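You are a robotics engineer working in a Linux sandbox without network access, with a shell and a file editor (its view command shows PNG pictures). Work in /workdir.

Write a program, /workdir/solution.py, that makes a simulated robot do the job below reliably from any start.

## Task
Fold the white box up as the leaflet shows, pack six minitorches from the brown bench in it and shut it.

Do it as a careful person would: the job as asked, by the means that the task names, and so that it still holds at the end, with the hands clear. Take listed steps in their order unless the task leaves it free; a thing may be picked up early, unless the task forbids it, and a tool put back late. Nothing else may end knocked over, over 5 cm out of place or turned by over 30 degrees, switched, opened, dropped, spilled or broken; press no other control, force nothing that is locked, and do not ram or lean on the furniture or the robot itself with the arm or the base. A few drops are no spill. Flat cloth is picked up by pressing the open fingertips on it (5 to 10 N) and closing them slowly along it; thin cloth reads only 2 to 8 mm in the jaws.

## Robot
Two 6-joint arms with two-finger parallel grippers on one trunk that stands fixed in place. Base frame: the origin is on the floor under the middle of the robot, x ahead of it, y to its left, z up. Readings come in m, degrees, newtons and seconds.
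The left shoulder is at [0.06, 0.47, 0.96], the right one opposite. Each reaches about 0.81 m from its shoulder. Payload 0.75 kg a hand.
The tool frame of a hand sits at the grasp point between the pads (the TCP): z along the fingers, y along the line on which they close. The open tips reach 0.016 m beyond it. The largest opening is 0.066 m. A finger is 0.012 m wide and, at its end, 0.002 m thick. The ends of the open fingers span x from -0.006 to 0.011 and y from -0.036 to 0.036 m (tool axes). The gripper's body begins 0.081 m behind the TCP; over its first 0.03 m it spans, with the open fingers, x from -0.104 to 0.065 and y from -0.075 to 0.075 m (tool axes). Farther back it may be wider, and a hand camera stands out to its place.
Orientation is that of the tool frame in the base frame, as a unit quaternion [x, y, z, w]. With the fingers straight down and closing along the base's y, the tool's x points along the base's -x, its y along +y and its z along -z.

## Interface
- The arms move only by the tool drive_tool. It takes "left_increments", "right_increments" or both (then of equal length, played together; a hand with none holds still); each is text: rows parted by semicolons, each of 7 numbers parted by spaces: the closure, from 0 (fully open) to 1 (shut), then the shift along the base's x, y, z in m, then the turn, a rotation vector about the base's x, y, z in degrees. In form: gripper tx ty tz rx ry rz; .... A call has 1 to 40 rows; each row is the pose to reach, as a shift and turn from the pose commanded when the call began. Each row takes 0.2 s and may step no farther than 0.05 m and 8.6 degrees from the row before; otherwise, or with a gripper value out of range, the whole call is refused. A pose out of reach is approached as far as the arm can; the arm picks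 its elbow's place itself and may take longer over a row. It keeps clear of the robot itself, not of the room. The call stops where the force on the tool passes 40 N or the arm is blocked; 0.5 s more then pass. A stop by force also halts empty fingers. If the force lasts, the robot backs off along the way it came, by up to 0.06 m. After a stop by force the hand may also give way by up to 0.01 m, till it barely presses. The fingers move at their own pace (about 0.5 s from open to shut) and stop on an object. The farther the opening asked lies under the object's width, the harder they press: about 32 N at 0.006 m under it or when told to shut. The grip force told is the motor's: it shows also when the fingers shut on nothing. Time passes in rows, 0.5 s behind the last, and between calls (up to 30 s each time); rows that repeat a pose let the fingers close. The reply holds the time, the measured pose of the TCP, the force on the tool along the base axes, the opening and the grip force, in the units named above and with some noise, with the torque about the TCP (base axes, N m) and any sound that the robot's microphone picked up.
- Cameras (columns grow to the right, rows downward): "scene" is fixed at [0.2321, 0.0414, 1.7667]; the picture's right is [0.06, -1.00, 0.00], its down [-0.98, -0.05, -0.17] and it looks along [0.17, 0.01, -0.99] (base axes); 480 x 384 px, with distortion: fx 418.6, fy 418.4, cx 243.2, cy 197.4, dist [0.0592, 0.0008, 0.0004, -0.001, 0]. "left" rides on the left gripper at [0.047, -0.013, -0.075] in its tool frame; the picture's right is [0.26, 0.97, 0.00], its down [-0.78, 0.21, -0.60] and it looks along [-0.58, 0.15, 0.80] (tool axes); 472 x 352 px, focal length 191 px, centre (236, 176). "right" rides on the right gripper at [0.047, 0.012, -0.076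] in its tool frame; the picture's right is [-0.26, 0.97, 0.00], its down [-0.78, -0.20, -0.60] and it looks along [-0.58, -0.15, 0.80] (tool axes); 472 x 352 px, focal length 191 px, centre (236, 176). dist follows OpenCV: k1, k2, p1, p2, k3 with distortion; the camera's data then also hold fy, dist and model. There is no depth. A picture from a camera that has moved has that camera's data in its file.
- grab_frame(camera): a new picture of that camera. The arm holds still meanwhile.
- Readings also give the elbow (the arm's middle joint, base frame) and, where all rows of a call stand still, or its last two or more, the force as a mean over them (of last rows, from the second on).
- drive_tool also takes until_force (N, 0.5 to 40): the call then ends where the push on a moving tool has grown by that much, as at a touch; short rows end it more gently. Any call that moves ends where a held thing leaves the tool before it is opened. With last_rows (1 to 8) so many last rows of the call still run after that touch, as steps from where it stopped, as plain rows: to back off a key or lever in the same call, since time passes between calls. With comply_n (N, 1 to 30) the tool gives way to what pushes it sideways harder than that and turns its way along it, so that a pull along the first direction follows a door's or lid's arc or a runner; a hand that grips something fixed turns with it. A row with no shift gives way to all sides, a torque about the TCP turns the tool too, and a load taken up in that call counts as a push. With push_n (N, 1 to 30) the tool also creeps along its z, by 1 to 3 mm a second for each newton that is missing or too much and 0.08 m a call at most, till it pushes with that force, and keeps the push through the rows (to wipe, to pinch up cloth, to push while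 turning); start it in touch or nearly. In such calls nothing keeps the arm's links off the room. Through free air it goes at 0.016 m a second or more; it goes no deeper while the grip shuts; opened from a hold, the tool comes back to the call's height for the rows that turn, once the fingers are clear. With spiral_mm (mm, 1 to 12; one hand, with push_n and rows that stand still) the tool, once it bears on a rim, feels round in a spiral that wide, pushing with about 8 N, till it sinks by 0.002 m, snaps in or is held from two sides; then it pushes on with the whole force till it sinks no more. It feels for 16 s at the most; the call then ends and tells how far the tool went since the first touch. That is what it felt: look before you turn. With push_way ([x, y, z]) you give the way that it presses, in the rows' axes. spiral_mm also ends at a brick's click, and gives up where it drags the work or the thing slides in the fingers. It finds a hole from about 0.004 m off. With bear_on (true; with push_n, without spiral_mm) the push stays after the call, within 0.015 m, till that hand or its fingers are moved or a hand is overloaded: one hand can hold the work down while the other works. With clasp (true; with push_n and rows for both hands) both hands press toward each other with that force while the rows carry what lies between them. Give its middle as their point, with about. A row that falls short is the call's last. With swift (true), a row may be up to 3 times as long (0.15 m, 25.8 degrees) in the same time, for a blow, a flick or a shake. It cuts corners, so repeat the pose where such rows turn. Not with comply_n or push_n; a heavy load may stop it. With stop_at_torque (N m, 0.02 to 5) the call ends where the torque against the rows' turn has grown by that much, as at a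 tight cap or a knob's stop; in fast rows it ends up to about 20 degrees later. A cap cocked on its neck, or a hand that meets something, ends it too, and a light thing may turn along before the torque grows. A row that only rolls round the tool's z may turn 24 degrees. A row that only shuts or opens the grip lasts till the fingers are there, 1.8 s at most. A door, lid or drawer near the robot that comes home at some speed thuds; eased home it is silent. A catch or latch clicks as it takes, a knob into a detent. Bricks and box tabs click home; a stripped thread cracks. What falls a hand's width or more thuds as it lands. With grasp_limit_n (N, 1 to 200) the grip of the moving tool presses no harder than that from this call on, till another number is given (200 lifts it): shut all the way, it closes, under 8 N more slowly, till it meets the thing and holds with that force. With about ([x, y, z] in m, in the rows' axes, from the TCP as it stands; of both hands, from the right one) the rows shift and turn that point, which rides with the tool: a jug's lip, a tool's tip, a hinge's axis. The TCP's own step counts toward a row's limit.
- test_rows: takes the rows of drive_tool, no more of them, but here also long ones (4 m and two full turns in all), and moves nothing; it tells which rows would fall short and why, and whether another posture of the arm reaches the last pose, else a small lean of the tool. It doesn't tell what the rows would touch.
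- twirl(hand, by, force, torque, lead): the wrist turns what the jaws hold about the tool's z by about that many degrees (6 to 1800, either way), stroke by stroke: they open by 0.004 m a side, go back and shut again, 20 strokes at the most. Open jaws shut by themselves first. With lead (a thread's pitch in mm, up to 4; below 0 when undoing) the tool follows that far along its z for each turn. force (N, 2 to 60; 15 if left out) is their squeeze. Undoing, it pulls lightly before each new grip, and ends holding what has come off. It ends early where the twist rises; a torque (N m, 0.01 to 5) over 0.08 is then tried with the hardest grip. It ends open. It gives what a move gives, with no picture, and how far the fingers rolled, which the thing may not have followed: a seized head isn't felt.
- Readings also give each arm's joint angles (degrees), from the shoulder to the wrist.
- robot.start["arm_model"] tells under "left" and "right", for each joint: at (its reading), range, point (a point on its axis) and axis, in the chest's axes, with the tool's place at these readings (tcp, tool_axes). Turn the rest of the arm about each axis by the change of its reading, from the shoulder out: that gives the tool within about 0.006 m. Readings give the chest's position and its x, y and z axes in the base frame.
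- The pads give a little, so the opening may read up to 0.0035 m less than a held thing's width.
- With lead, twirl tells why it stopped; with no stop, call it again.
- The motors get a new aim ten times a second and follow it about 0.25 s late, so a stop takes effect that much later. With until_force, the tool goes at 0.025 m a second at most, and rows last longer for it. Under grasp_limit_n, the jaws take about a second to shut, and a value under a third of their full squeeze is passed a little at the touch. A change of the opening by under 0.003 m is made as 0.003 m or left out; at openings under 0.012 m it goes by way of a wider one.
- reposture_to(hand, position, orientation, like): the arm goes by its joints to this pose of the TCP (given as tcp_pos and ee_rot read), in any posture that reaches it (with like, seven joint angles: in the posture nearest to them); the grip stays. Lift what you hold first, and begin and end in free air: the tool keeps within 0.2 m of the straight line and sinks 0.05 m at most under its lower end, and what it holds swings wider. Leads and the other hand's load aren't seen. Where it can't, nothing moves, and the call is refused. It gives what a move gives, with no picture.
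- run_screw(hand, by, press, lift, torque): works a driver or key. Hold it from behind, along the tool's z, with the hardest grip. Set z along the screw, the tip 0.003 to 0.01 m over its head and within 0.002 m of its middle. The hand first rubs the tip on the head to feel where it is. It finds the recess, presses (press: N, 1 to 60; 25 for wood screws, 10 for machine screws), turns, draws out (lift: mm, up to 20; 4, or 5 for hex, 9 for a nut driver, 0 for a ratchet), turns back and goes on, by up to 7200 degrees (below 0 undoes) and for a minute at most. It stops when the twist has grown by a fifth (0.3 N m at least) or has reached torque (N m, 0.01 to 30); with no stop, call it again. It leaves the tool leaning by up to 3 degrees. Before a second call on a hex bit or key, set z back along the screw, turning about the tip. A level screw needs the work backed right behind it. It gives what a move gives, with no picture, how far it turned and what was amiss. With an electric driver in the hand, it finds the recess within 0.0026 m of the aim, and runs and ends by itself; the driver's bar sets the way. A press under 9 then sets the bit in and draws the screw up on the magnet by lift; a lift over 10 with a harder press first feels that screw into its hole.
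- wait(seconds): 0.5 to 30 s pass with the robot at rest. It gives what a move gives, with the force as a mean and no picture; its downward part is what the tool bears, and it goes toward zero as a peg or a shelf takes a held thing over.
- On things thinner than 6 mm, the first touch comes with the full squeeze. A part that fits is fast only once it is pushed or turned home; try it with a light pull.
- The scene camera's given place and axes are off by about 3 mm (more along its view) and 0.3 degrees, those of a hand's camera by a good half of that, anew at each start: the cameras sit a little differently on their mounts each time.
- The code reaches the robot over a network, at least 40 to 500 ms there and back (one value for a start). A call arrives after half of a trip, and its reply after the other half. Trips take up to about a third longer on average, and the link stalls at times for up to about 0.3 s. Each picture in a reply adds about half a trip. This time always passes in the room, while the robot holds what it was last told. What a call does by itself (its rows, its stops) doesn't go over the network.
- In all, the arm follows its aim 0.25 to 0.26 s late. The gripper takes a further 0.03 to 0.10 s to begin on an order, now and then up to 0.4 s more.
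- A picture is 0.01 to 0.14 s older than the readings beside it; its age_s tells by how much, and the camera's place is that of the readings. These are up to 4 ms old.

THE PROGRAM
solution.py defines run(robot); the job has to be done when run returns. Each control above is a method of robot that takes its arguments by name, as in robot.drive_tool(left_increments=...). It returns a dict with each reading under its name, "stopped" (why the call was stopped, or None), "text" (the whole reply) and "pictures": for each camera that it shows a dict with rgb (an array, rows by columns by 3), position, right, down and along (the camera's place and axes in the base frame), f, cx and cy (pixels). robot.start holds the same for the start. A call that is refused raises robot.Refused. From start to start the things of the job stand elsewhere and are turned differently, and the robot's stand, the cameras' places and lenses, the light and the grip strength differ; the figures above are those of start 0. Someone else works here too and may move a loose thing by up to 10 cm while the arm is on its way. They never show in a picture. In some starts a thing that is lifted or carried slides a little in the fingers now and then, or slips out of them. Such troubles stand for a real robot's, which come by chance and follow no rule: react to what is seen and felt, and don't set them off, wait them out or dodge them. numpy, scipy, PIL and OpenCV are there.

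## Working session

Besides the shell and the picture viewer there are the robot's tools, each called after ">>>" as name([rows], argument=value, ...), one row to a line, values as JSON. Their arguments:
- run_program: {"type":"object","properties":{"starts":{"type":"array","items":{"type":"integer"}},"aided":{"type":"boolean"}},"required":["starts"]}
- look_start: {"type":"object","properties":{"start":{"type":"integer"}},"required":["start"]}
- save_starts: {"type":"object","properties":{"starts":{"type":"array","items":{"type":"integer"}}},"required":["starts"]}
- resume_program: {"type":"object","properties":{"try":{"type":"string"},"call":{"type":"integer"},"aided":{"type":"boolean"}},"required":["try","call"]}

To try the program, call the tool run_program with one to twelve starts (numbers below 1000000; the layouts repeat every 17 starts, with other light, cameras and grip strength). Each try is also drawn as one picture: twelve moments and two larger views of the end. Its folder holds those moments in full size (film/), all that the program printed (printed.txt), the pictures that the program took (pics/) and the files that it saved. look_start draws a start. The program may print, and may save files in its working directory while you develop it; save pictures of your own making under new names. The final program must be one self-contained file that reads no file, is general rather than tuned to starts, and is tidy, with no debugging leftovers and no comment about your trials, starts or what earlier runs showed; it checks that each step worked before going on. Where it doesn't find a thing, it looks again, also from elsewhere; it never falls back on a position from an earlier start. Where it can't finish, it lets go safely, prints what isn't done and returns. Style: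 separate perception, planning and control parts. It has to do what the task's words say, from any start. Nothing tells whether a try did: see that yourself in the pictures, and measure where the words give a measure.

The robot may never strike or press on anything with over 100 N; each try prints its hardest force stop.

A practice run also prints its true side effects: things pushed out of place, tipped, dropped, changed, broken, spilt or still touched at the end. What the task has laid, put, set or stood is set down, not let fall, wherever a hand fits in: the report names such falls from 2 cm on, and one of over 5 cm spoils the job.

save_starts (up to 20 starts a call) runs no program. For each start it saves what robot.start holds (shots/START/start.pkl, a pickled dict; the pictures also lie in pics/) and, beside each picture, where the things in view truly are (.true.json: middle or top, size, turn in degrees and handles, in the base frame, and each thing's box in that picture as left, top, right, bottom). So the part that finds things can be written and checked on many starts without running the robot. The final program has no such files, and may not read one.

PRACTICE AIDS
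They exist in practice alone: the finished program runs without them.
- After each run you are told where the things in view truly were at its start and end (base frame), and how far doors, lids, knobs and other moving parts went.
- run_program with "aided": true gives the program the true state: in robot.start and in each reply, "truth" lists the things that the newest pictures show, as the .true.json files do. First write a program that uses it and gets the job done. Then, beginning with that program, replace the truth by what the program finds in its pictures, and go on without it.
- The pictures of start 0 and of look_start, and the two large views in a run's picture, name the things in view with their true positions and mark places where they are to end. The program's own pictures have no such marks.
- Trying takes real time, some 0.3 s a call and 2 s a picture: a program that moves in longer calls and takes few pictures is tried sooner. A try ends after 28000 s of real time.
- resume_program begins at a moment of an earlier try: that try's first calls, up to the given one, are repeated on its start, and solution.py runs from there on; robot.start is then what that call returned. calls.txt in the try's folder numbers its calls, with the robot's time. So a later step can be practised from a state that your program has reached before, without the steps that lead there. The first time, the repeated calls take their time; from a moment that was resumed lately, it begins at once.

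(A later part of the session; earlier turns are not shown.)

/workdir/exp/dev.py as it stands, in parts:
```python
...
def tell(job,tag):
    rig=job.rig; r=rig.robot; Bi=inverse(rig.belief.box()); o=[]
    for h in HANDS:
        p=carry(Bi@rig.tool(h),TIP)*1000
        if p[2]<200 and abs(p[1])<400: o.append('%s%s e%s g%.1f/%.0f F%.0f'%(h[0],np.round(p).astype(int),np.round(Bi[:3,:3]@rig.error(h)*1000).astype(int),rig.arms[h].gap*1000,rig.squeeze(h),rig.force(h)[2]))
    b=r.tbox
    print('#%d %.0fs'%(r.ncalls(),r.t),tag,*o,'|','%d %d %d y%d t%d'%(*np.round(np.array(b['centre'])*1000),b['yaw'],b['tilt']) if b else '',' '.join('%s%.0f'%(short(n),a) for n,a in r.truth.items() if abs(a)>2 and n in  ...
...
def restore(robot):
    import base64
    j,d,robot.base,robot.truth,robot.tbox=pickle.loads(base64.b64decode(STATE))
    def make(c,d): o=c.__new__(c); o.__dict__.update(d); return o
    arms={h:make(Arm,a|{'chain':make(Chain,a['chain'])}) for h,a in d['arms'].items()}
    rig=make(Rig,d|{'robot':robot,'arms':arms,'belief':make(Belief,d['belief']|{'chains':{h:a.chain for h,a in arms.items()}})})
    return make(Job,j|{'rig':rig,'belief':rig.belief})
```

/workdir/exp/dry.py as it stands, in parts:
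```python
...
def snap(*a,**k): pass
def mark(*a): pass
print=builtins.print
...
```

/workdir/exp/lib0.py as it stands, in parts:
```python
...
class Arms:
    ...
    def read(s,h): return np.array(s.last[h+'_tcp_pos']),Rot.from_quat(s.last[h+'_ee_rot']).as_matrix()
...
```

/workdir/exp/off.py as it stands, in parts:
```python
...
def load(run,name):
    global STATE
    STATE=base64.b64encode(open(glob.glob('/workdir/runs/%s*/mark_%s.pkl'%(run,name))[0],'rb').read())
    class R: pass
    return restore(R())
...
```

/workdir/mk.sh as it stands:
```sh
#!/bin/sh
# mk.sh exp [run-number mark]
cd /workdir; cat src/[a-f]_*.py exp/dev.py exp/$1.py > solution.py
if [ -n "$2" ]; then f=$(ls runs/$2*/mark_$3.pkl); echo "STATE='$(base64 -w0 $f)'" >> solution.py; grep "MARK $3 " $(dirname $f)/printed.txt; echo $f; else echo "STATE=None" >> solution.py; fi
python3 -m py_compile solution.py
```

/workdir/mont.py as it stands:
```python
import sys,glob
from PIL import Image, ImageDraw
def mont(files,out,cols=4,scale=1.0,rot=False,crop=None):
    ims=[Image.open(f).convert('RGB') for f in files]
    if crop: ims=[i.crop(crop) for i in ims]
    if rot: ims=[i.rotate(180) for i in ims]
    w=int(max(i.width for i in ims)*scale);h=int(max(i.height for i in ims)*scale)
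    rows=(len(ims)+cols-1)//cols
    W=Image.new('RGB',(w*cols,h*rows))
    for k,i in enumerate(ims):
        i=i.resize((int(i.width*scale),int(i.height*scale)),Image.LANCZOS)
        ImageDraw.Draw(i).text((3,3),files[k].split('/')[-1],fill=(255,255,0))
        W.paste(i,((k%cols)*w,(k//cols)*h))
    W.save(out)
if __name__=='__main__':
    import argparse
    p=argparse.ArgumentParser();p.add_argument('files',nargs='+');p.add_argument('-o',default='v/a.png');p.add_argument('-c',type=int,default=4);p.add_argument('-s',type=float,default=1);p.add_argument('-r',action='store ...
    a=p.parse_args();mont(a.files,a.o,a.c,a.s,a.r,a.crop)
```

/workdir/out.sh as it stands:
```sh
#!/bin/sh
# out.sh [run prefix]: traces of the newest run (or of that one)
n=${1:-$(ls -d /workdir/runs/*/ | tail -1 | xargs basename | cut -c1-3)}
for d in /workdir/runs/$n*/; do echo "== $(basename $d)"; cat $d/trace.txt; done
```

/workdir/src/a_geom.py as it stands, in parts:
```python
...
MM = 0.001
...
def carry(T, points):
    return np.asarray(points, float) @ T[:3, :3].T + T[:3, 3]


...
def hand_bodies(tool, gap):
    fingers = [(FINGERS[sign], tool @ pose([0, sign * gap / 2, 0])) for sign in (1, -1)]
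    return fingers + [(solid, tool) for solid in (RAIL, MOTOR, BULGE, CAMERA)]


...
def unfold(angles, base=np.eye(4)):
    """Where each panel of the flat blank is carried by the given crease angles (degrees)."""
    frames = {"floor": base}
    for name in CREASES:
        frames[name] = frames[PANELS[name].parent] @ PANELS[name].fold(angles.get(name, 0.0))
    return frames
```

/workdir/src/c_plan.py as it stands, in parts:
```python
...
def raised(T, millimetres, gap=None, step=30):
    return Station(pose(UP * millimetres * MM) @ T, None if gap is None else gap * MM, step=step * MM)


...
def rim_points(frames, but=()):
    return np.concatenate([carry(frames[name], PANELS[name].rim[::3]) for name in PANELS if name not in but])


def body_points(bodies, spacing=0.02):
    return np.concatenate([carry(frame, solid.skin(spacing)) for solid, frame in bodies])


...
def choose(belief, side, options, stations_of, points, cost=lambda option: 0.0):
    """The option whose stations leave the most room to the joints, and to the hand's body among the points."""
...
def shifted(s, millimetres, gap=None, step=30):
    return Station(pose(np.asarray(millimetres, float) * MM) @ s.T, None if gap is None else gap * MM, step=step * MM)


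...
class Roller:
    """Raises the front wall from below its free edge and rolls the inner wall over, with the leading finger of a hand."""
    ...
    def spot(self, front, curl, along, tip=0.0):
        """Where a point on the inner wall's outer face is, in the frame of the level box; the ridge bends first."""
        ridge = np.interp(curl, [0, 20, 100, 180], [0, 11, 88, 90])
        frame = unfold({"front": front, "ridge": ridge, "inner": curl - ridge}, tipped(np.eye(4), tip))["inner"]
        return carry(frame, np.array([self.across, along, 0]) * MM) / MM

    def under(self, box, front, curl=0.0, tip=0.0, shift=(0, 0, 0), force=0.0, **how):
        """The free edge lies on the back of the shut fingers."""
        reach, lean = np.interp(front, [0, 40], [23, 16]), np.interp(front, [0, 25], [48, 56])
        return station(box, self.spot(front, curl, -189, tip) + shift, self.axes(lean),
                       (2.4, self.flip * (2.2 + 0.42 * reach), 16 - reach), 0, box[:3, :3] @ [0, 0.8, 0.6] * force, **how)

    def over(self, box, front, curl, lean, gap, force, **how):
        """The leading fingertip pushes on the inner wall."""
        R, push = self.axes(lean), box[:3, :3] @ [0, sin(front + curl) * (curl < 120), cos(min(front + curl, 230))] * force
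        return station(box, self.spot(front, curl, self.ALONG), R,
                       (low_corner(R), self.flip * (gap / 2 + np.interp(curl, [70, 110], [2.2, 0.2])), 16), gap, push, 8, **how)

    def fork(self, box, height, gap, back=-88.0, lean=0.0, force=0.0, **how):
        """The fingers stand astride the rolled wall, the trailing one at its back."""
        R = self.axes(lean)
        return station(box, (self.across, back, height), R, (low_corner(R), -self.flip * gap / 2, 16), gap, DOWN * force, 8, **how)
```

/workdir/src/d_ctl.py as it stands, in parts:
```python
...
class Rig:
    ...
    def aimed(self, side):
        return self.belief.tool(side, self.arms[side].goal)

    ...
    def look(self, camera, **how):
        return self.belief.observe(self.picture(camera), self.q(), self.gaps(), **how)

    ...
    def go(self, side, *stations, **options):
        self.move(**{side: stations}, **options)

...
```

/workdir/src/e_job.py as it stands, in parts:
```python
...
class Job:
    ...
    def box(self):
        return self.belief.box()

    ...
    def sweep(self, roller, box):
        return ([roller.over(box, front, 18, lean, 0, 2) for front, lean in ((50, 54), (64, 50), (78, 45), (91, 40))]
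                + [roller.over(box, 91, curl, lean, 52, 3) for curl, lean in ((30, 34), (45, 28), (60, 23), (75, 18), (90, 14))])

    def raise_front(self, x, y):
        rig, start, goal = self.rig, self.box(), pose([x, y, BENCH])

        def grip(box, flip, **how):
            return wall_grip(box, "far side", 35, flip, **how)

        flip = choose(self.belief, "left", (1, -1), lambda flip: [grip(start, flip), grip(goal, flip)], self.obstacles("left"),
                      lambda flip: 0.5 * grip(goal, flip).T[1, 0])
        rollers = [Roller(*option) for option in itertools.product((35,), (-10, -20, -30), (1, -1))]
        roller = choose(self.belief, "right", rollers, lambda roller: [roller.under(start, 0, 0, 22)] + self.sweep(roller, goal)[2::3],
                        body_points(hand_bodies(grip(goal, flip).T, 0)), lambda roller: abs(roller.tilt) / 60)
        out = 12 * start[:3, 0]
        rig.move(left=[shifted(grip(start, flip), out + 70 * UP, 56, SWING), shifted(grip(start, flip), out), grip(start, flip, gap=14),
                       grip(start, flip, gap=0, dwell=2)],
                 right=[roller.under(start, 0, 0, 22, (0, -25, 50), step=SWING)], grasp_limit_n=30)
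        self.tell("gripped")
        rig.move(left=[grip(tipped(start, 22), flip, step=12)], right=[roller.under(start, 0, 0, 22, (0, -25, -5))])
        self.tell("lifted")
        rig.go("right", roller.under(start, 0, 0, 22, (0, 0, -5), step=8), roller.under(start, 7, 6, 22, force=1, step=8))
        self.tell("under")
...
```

```bash
cd /workdir && python3 - <<'E'
p='src/c_plan.py'; s=open(p).read()
s=s.replace("return carry(frame, np.array([self.across, along, 0]) * MM) / MM","return carry(frame, np.array([np.interp(front, [40, 91], [35, self.across]), along, 0]) * MM) / MM")
open(p,'w').write(s)
p='src/e_job.py'; s=open(p).read()
a=s.index('        rollers = '); b=s.index('        out = 12')
s=s[:a]+'''        rollers = [Roller(*option) for option in itertools.product((-10, 5, 20), (-8, -16, -24), (1, -1))]
        walls = rim_points(unfold({"near side": 90, "far side": 90, "front": 90, "ridge": 90, "inner": 90}, goal))
        roller = choose(self.belief, "right", rollers,
                        lambda roller: [roller.under(start, 0, 0, 22), roller.fork(goal, 6, 44, -92, 4), roller.fork(goal, 6, 9, lean=4)],
                        np.vstack([walls, body_points(hand_bodies(grip(goal, flip).T, 0))]), lambda roller: abs(roller.tilt) / 60)
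        print(roller.__dict__)
'''+s[b:]
open(p,'w').write(s)
E
cat > exp/e15.py <<'E'
def main(robot):
    job=restore(robot); rig=job.rig
    job.look('scene'); job.raise_front(0.335,0.125)
    R=Roller(**job.roller); box=job.box()
    rig.go('right',*job.sweep(R,box)[:9]); job.tell('c90')
    rig.go('right',*[R.over(box,91,c,12,50,f,dwell=1) for c,f in ((100,4),(85,2))*8]); job.tell('dither'); mark(job,'dithered')
    for h,g,b,l,f in ((36,46,-94,8,3),(24,43,-93,6,4),(14,42,-92,4,3),(6,42,-91,4,2),(6,32,-89,4,0),(6,22,-88,4,0),(6,14,-88,4,0)):
        rig.go('right',R.fork(box,h,g,b,l,f)); job.tell('h%d g%d'%(h,g))
    s=R.fork(box,6,9,lean=4); s.gap=0; s.dwell=3
    rig.go('right',s); job.tell('pinch'); snap(rig,'right')
    rig.go('right',shifted(s,[0,0,0],30),shifted(s,[0,0,70],30)); job.tell('off')
    g=rig.aimed('left'); rig.go('left',raised(g,0,0),raised(g,0,30),raised(g,80,30)); job.tell('free'); mark(job,'rolled'); snap(rig,'scene')
E
./mk.sh e15 030_start0 ears; python3 exp/dry.py | grep -E "BIG|CLEAR|time|Err|across|right" | awk 'NR<9 || NR>12'
```

```text
MARK ears 92
runs/030_start0/mark_ears.pkl
{'across': -10, 'tilt': -16, 'flip': 1}
   right 15 rows to [407.  15. 817.] q [41. 45. 80. 63. 47. -5.]
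   right 2 rows to [407.  15. 762.] q [ 41.  52.  79.  68.  44. -12.]
   right 7 rows to [400.  42. 785.] q [ 43.  51.  76.  69.  44. -10.]
   right 18 rows to [366. -28. 796.] q [ 38.  41. 100.  87.  47. -36.]
   right 28 rows to [330.  53. 786.] q [63. 47. 68. -0. 49. 64.]
   right 47 rows to [330.  53. 790.] q [64. 47. 67. -4. 51. 67.]
   right 2 rows to [330.  54. 780.] q [65. 50. 63. -9. 55. 71.]
   right 1 rows to [330.  48. 748.] q [ 66.  54.  61. -14.  56.  74.]
   right 1 rows to [330.  44. 748.] q [ 66.  54.  63. -14.  55.  74.]
   right 5 rows to [330.  41. 748.] q [ 66.  53.  64. -14.  55.  74.]
   right 6 rows to [330.  41. 818.] q [ 66.  47.  62. -13.  63.  72.]
time 44 s
```

>>> resume_program(try="030_start0", call=92, aided=true)

```text
start 0: the program ran to its end; ended at 318 s after 22 calls; force stops 0; side effects: none; picture: runs/037_start0/film.png
truly, at the start (base frame, m): white box middle [0.453, 0.084, 0.741], turned 4.0 degrees; minitorch middle [0.413, -0.22, 0.749], turned 10.0 degrees; white box inside top [0.453, 0.086, 0.743], turned 4.0 degrees; minitorch middle [0.619, -0.194, 0.749], turned 16.0 degrees; minitorch middle [0.356, -0.164, 0.749], turned -7.0 degrees; minitorch middle [0.314, -0.24, 0.749], turned 4.0 degrees; minitorch middle [0.605, -0.136, 0.749], turned -3.0 degrees; minitorch middle [0.457, -0.165, 0.749], turned -4.0 degrees; white box left side middle [0.328, 0.075, 0.741], turned to 0.0 degrees (shut 90.0, open 0.0); white box left back ear middle [0.32, 0.184, 0.741], turned to 0.0 degrees (shut 90.0, open 0.0); white box left front ear middle [0.336, -0.038, 0.741], turned to -0.0 degrees (shut 90.0, open 0.0); white box back wall middle [0.445, 0.194, 0.741], turned to -0.0 degrees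 (shut 90.0, open 0.0); white box front wall middle [0.462, -0.026, 0.741], turned to -0.0 degrees (shut 90.0, open 0.0); white box left lid wing middle [0.321, 0.294, 0.741], turned to 0.0 degrees (shut 90.0, open 0.0); white box wall top middle [0.464, -0.054, 0.741], turned to -0.0 degrees (shut 90.0, open 0.0); white box inner wall middle [0.466, -0.081, 0.741], turned to -0.0 degrees (shut 90.0, open 0.0)
truly, at the end (base frame, m): white box middle [0.35, 0.12, 0.741], turned 0.0 degrees; minitorch middle [0.413, -0.22, 0.749], turned 10.0 degrees; white box inside top [0.35, 0.121, 0.743], turned 0.0 degrees; minitorch middle [0.619, -0.194, 0.749], turned 16.0 degrees; minitorch middle [0.356, -0.164, 0.749], turned -7.0 degrees; minitorch middle [0.314, -0.24, 0.749], turned 4.0 degrees; minitorch middle [0.605, -0.136, 0.749], turned -3.0 degrees; minitorch middle [0.457, -0.165, 0.749], turned -4.0 degrees; white box wall top middle [0.35, 0.036, 0.79], turned to 78.5 degrees (shut 90.0, open 0.0); white box inner wall middle [0.35, 0.04, 0.767], turned to 100.5 degrees (shut 90.0, open 0.0); white box front wall middle [0.35, 0.033, 0.766], turned to 89.5 degrees (shut 90.0, open 0.0); white box left front ear middle [0.277, 0.036, 0.766], turned to 89.6 degrees (shut 90.0, open 0.0); white box right front ear middle [0.423, 0.037, 0.766], turned to 89.6 degrees (shut 90.0, open 0.0); white box right side middle [0.452, 0.12, 0.766], turned to 88.6 degrees (shut 90.0, open 0.0); white box right back ear middle [0.425, 0.209, 0.766], turned to 77.3 degrees (shut 90.0, open 0.0); white box left side middle [0.248, 0.119, 0.766], turned to 88.6 degrees (shut 90.0, open 0.0)
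truly, parts that move: white box left side turns from 90 (shut) to 0 (open) degrees: 0 at the start, 0 to 90 on the way, 88.6 at the end; white box left back ear turns from 90 (shut) to 0 (open) degrees: 0 at the start, 0 to 77.2 on the way, 77.1 at the end; white box left front ear turns from 90 (shut) to 0 (open) degrees: -0 at the start, -0 to 133.7 on the way, 89.6 at the end; white box back wall turns from 90 (shut) to 0 (open) degrees: -0 at the start, -0.2 to 5.3 on the way, 0 at the end; white box front wall turns from 90 (shut) to 0 (open) degrees: -0 at the start, -0 to 91.6 on the way, 89.5 at the end; white box left lid wing turns from 90 (shut) to 0 (open) degrees: 0 at the start, 0 to 0 on the way, 0 at the end; white box wall top turns from 90 (shut) to 0 (open) degrees: -0 at the start, -0.2 to 96.9 on the way, 78.5 at the end; white box inner wall turns from 90 (shut) to 0 (open) degrees: -0 at the start, -0 to 109.3 on the way, 100.5 at the end
MARK raised 98
MARK dithered 101
MARK rolled 113
```

```bash
cd /workdir && ./out.sh | sed 's/ l\[[^]]*\] e\[[^]]*\] g[^ ]* F[^ ]*//'
```

```text
== 037_start0
  see scene 0.87 [383.8 221.5] -0.1 NS67(4) NFE78(4) NBE78(4) FS72(1) FFE79(4) FBE80(3)
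{'across': -10, 'tilt': -16, 'flip': 1}
#94 274s gripped r[  22 -205   78] e[0 0 0] g0.0/25 F-5 | 385 220 742 y0 t0 NFE77 FS90 FBE78 FFE78
#95 276s lifted r[  20 -207   23] e[-2 -2  1] g0.0/25 F5 | 376 219 782 y1 t19 NBE77 NFE77 FS92 FBE78 FFE77
#96 278s under r[  14 -180   44] e[-1 -2 -1] g0.0/25 F-10 | 376 218 783 y1 t19 NBE77 NFE77 front6 ridge4 inner3 FS91 FBE78 FFE78
#97 283s dragged r[ -18 -248   57] e[-1  1  1] g0.0/25 F-8 | 340 128 749 y0 t5 NFE77 back5 front23 ridge10 inner9 FS88 FBE78 FFE80
#98 284s raised r[  25 -154   57] e[-1  1  1] g0.0/25 F-8 | 339 126 742 y0 t0 NFE77 front36 ridge8 inner8 FS90 FBE78 FFE86
[339.6 127.5   0.2]
MARK raised 98
#99 290s c90 r[-12 -70  51] e[-7  2  6] g51.5/0 F12 | 339 127 741 y0 t0 NS81 NFE134 front92 ridge72 inner12 FS90 FBE78 FFE115
#101 301s dither r[ -8 -70  55] e[-2  2  4] g48.7/0 F-3 | 339 127 741 y0 t0 NS87 NFE89 front84 ridge82 inner7 FS90 FBE78 FFE89
MARK dithered 101
#102 302s h36 g46 r[ -7 -70  44] e[-2  1  4] g45.9/0 F6 | 339 127 741 y0 t0 NS90 NFE89 front84 ridge94 inner12 FS90 FBE78 FFE89
#103 304s h24 g43 r[ -7 -70  30] e[-2  1  2] g43.1/0 F6 | 339 127 741 y0 t0 NS90 NFE89 front87 ridge90 inner38 FS90 FBE78 FFE89
#104 305s h14 g42 r[ -7 -70  19] e[-2  1  2] g43.4/1 F7 | 339 127 741 y0 t0 NS90 NFE90 front88 ridge97 inner41 FS90 FBE78 FFE90
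#105 306s h6 g42 r[ -8 -67  10] e[-3  3  2] g43.4/1 F4 | 339 127 741 y0 t0 NS90 NFE90 front88 ridge96 inner38 FS90 FBE78 FFE90
   #106 SAYS ['stopped in row 1 (right hand): the held thing left the tool; the commanded pose is now the measured one']
#107 309s h6 g32 r[ -8 -73   8] e[-3  1  0] g31.4/3 F0 | 339 126 742 y0 t0 NS90 NFE90 front88 ridge97 inner55 FS90 FBE78 FFE90
#108 310s h6 g22 r[ -8 -75   8] e[-3  3  0] g25.2/15 F-8 | 339 127 742 y0 t0 NS90 NFE90 front89 ridge96 inner63 FS90 FBE78 FFE90
#109 311s h6 g14 r[ -8 -77   9] e[-2  4  1] g21.3/20 F-7 | 339 126 743 y0 t0 NS89 NFE90 front89 ridge86 inner78 FS90 FBE77 FFE90
#110 312s pinch r[ -7 -82   9] e[-2  1  1] g9.5/30 F-6 | 340 127 742 y0 t0 NS88 NFE90 front90 ridge70 inner109 FS90 FBE77 FFE90
#112 315s off r[ -4 -84  78] e[1 0 1] g29.7/0 F-5 | 339 126 742 y0 t0 NS89 NFE90 front90 ridge78 inner101 FS90 FBE77 FFE90
#113 318s free r[ -4 -84  80] e[1 0 2] g29.7/0 F-6 | 350 120 741 y0 t0 NS89 NFE90 front90 ridge78 inner100 FS89 FBE77 FFE90
MARK rolled 113
```

```bash
cd /workdir && cat > /tmp/t.py <<'E'
import pickle
L=[l for l in pickle.load(open('/workdir/runs/037_start0/log.pkl','rb')) if l[0]!='note']
for k in (108,109,110,112,113):
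    r=L[k-92][2]; print(k,[x for x in r if not x.startswith(('left','right'))], [l for l in r['text'].split('\n') if not l.startswith(('left','right','chest','truth'))])
for t in L[113-92][2]['truth']:
    if 'box' in t['name']: print({a:b for a,b in t.items() if a not in('box','moves','axis','shut_open')})
E
python3 /tmp/t.py | cut -c1-300; python3 mont.py runs/037_start0/pics/*right.png $(ls runs/037_start0/pics/*scene.png | tail -1) -c 2 -s 1.4 -o v/a.png
```

```text
108 ['stopped', 'text', 'time_s', 'chest position', 'chest axes', 'truth', 'pictures'] ['time_s: 309.7']
109 ['stopped', 'text', 'time_s', 'chest position', 'chest axes', 'truth', 'pictures'] ['time_s: 310.6']
110 ['stopped', 'text', 'time_s', 'chest position', 'chest axes', 'truth', 'pictures'] ['time_s: 312.3']
112 ['stopped', 'text', 'time_s', 'chest position', 'chest axes', 'truth', 'pictures'] ['time_s: 315.0']
113 ['stopped', 'text', 'time_s', 'chest position', 'chest axes', 'truth', 'pictures'] ['time_s: 317.7']
{'name': 'white box', 'centre': [0.35, 0.12, 0.741], 'size': [0.203, 0.173, 0.003], 'yaw': 0.0, 'tilt': 0, 'foot_top_z': [0.74, 0.743]}
{'name': 'white box inside', 'top': [0.35, 0.121, 0.743], 'size': [0.176, 0.136], 'yaw': 0.0}
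{'name': 'white box wall top', 'centre': [0.35, 0.036, 0.79], 'pivot': [0.35, 0.033, 0.79], 'now': 78.5}
{'name': 'white box inner wall', 'centre': [0.35, 0.04, 0.767], 'handles': [[0.35, 0.04, 0.752]], 'pivot': [0.35, 0.039, 0.791], 'now': 100.5}
{'name': 'white box front wall', 'centre': [0.35, 0.033, 0.766], 'pivot': [0.35, 0.033, 0.741], 'now': 89.5}
{'name': 'white box left front ear', 'centre': [0.277, 0.036, 0.766], 'handles': [[0.3, 0.036, 0.757]], 'pivot': [0.248, 0.036, 0.766], 'now': 89.6}
{'name': 'white box right front ear', 'centre': [0.423, 0.037, 0.766], 'handles': [[0.4, 0.036, 0.762]], 'pivot': [0.452, 0.037, 0.766], 'now': 89.6}
{'name': 'white box right side', 'centre': [0.452, 0.12, 0.766], 'pivot': [0.451, 0.12, 0.741], 'now': 88.6}
{'name': 'white box right back ear', 'centre': [0.425, 0.209, 0.766], 'handles': [[0.405, 0.214, 0.762]], 'pivot': [0.452, 0.203, 0.766], 'now': 77.3}
{'name': 'white box left side', 'centre': [0.248, 0.119, 0.766], 'pivot': [0.248, 0.119, 0.741], 'now': 88.6}
{'name': 'white box back wall', 'centre': [0.349, 0.23, 0.742], 'pivot': [0.349, 0.206, 0.741], 'now': 0.0}
```

View /workdir/v/a.png

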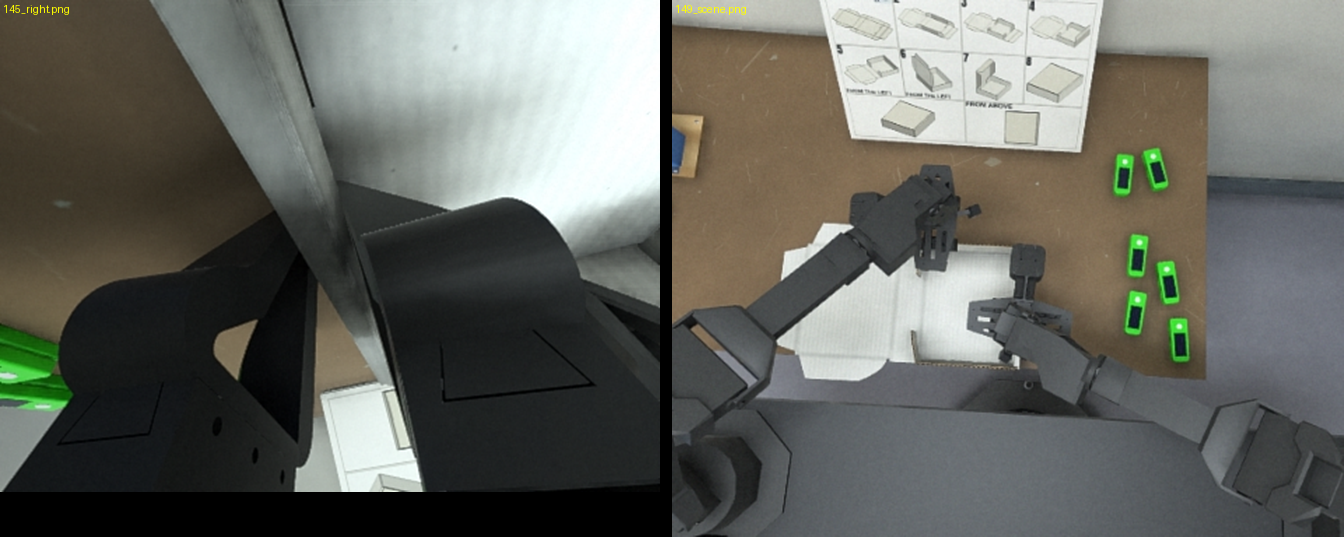

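```bash
cd /workdir && ls && ls runs | tail -5 && wc -l src/*.py exp/*.py && cat mk.sh out.sh
```

```text
__pycache__
exp
mk.sh
mont.py
out.sh
pics
runs
shots
solution.py
src
start0
v
033_start0
034_start0
035_start0
036_start0
037_start0
  324 src/a_geom.py
  361 src/b_see.py
  195 src/c_plan.py
  205 src/d_ctl.py
  194 src/e_job.py
   15 exp/calls.py
   66 exp/dev.py
   29 exp/dry.py
   28 exp/e1.py
   15 exp/e10.py
   24 exp/e11.py
   11 exp/e12.py
    5 exp/e13.py
    5 exp/e14.py
   12 exp/e15.py
   20 exp/e2.py
   19 exp/e3.py
   33 exp/e4.py
   25 exp/e5.py
   25 exp/e6.py
   14 exp/e7.py
   12 exp/e8.py
    4 exp/e9.py
   43 exp/fake.py
   27 exp/kin.py
   71 exp/lib0.py
   17 exp/off.py
    8 exp/raw.py
   25 exp/stiff.py
   19 exp/top.py
   22 exp/util.py
 1873 total
#!/bin/sh
# mk.sh exp [run-number mark]
cd /workdir; cat src/[a-f]_*.py exp/dev.py exp/$1.py > solution.py
if [ -n "$2" ]; then f=$(ls runs/$2*/mark_$3.pkl); echo "STATE='$(base64 -w0 $f)'" >> solution.py; grep "MARK $3 " $(dirname $f)/printed.txt; echo $f; else echo "STATE=None" >> solution.py; fi
python3 -m py_compile solution.py
#!/bin/sh
# out.sh [run prefix]: traces of the newest run (or of that one)
n=${1:-$(ls -d /workdir/runs/*/ | tail -1 | xargs basename | cut -c1-3)}
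for d in /workdir/runs/$n*/; do echo "== $(basename $d)"; cat $d/trace.txt; done
```

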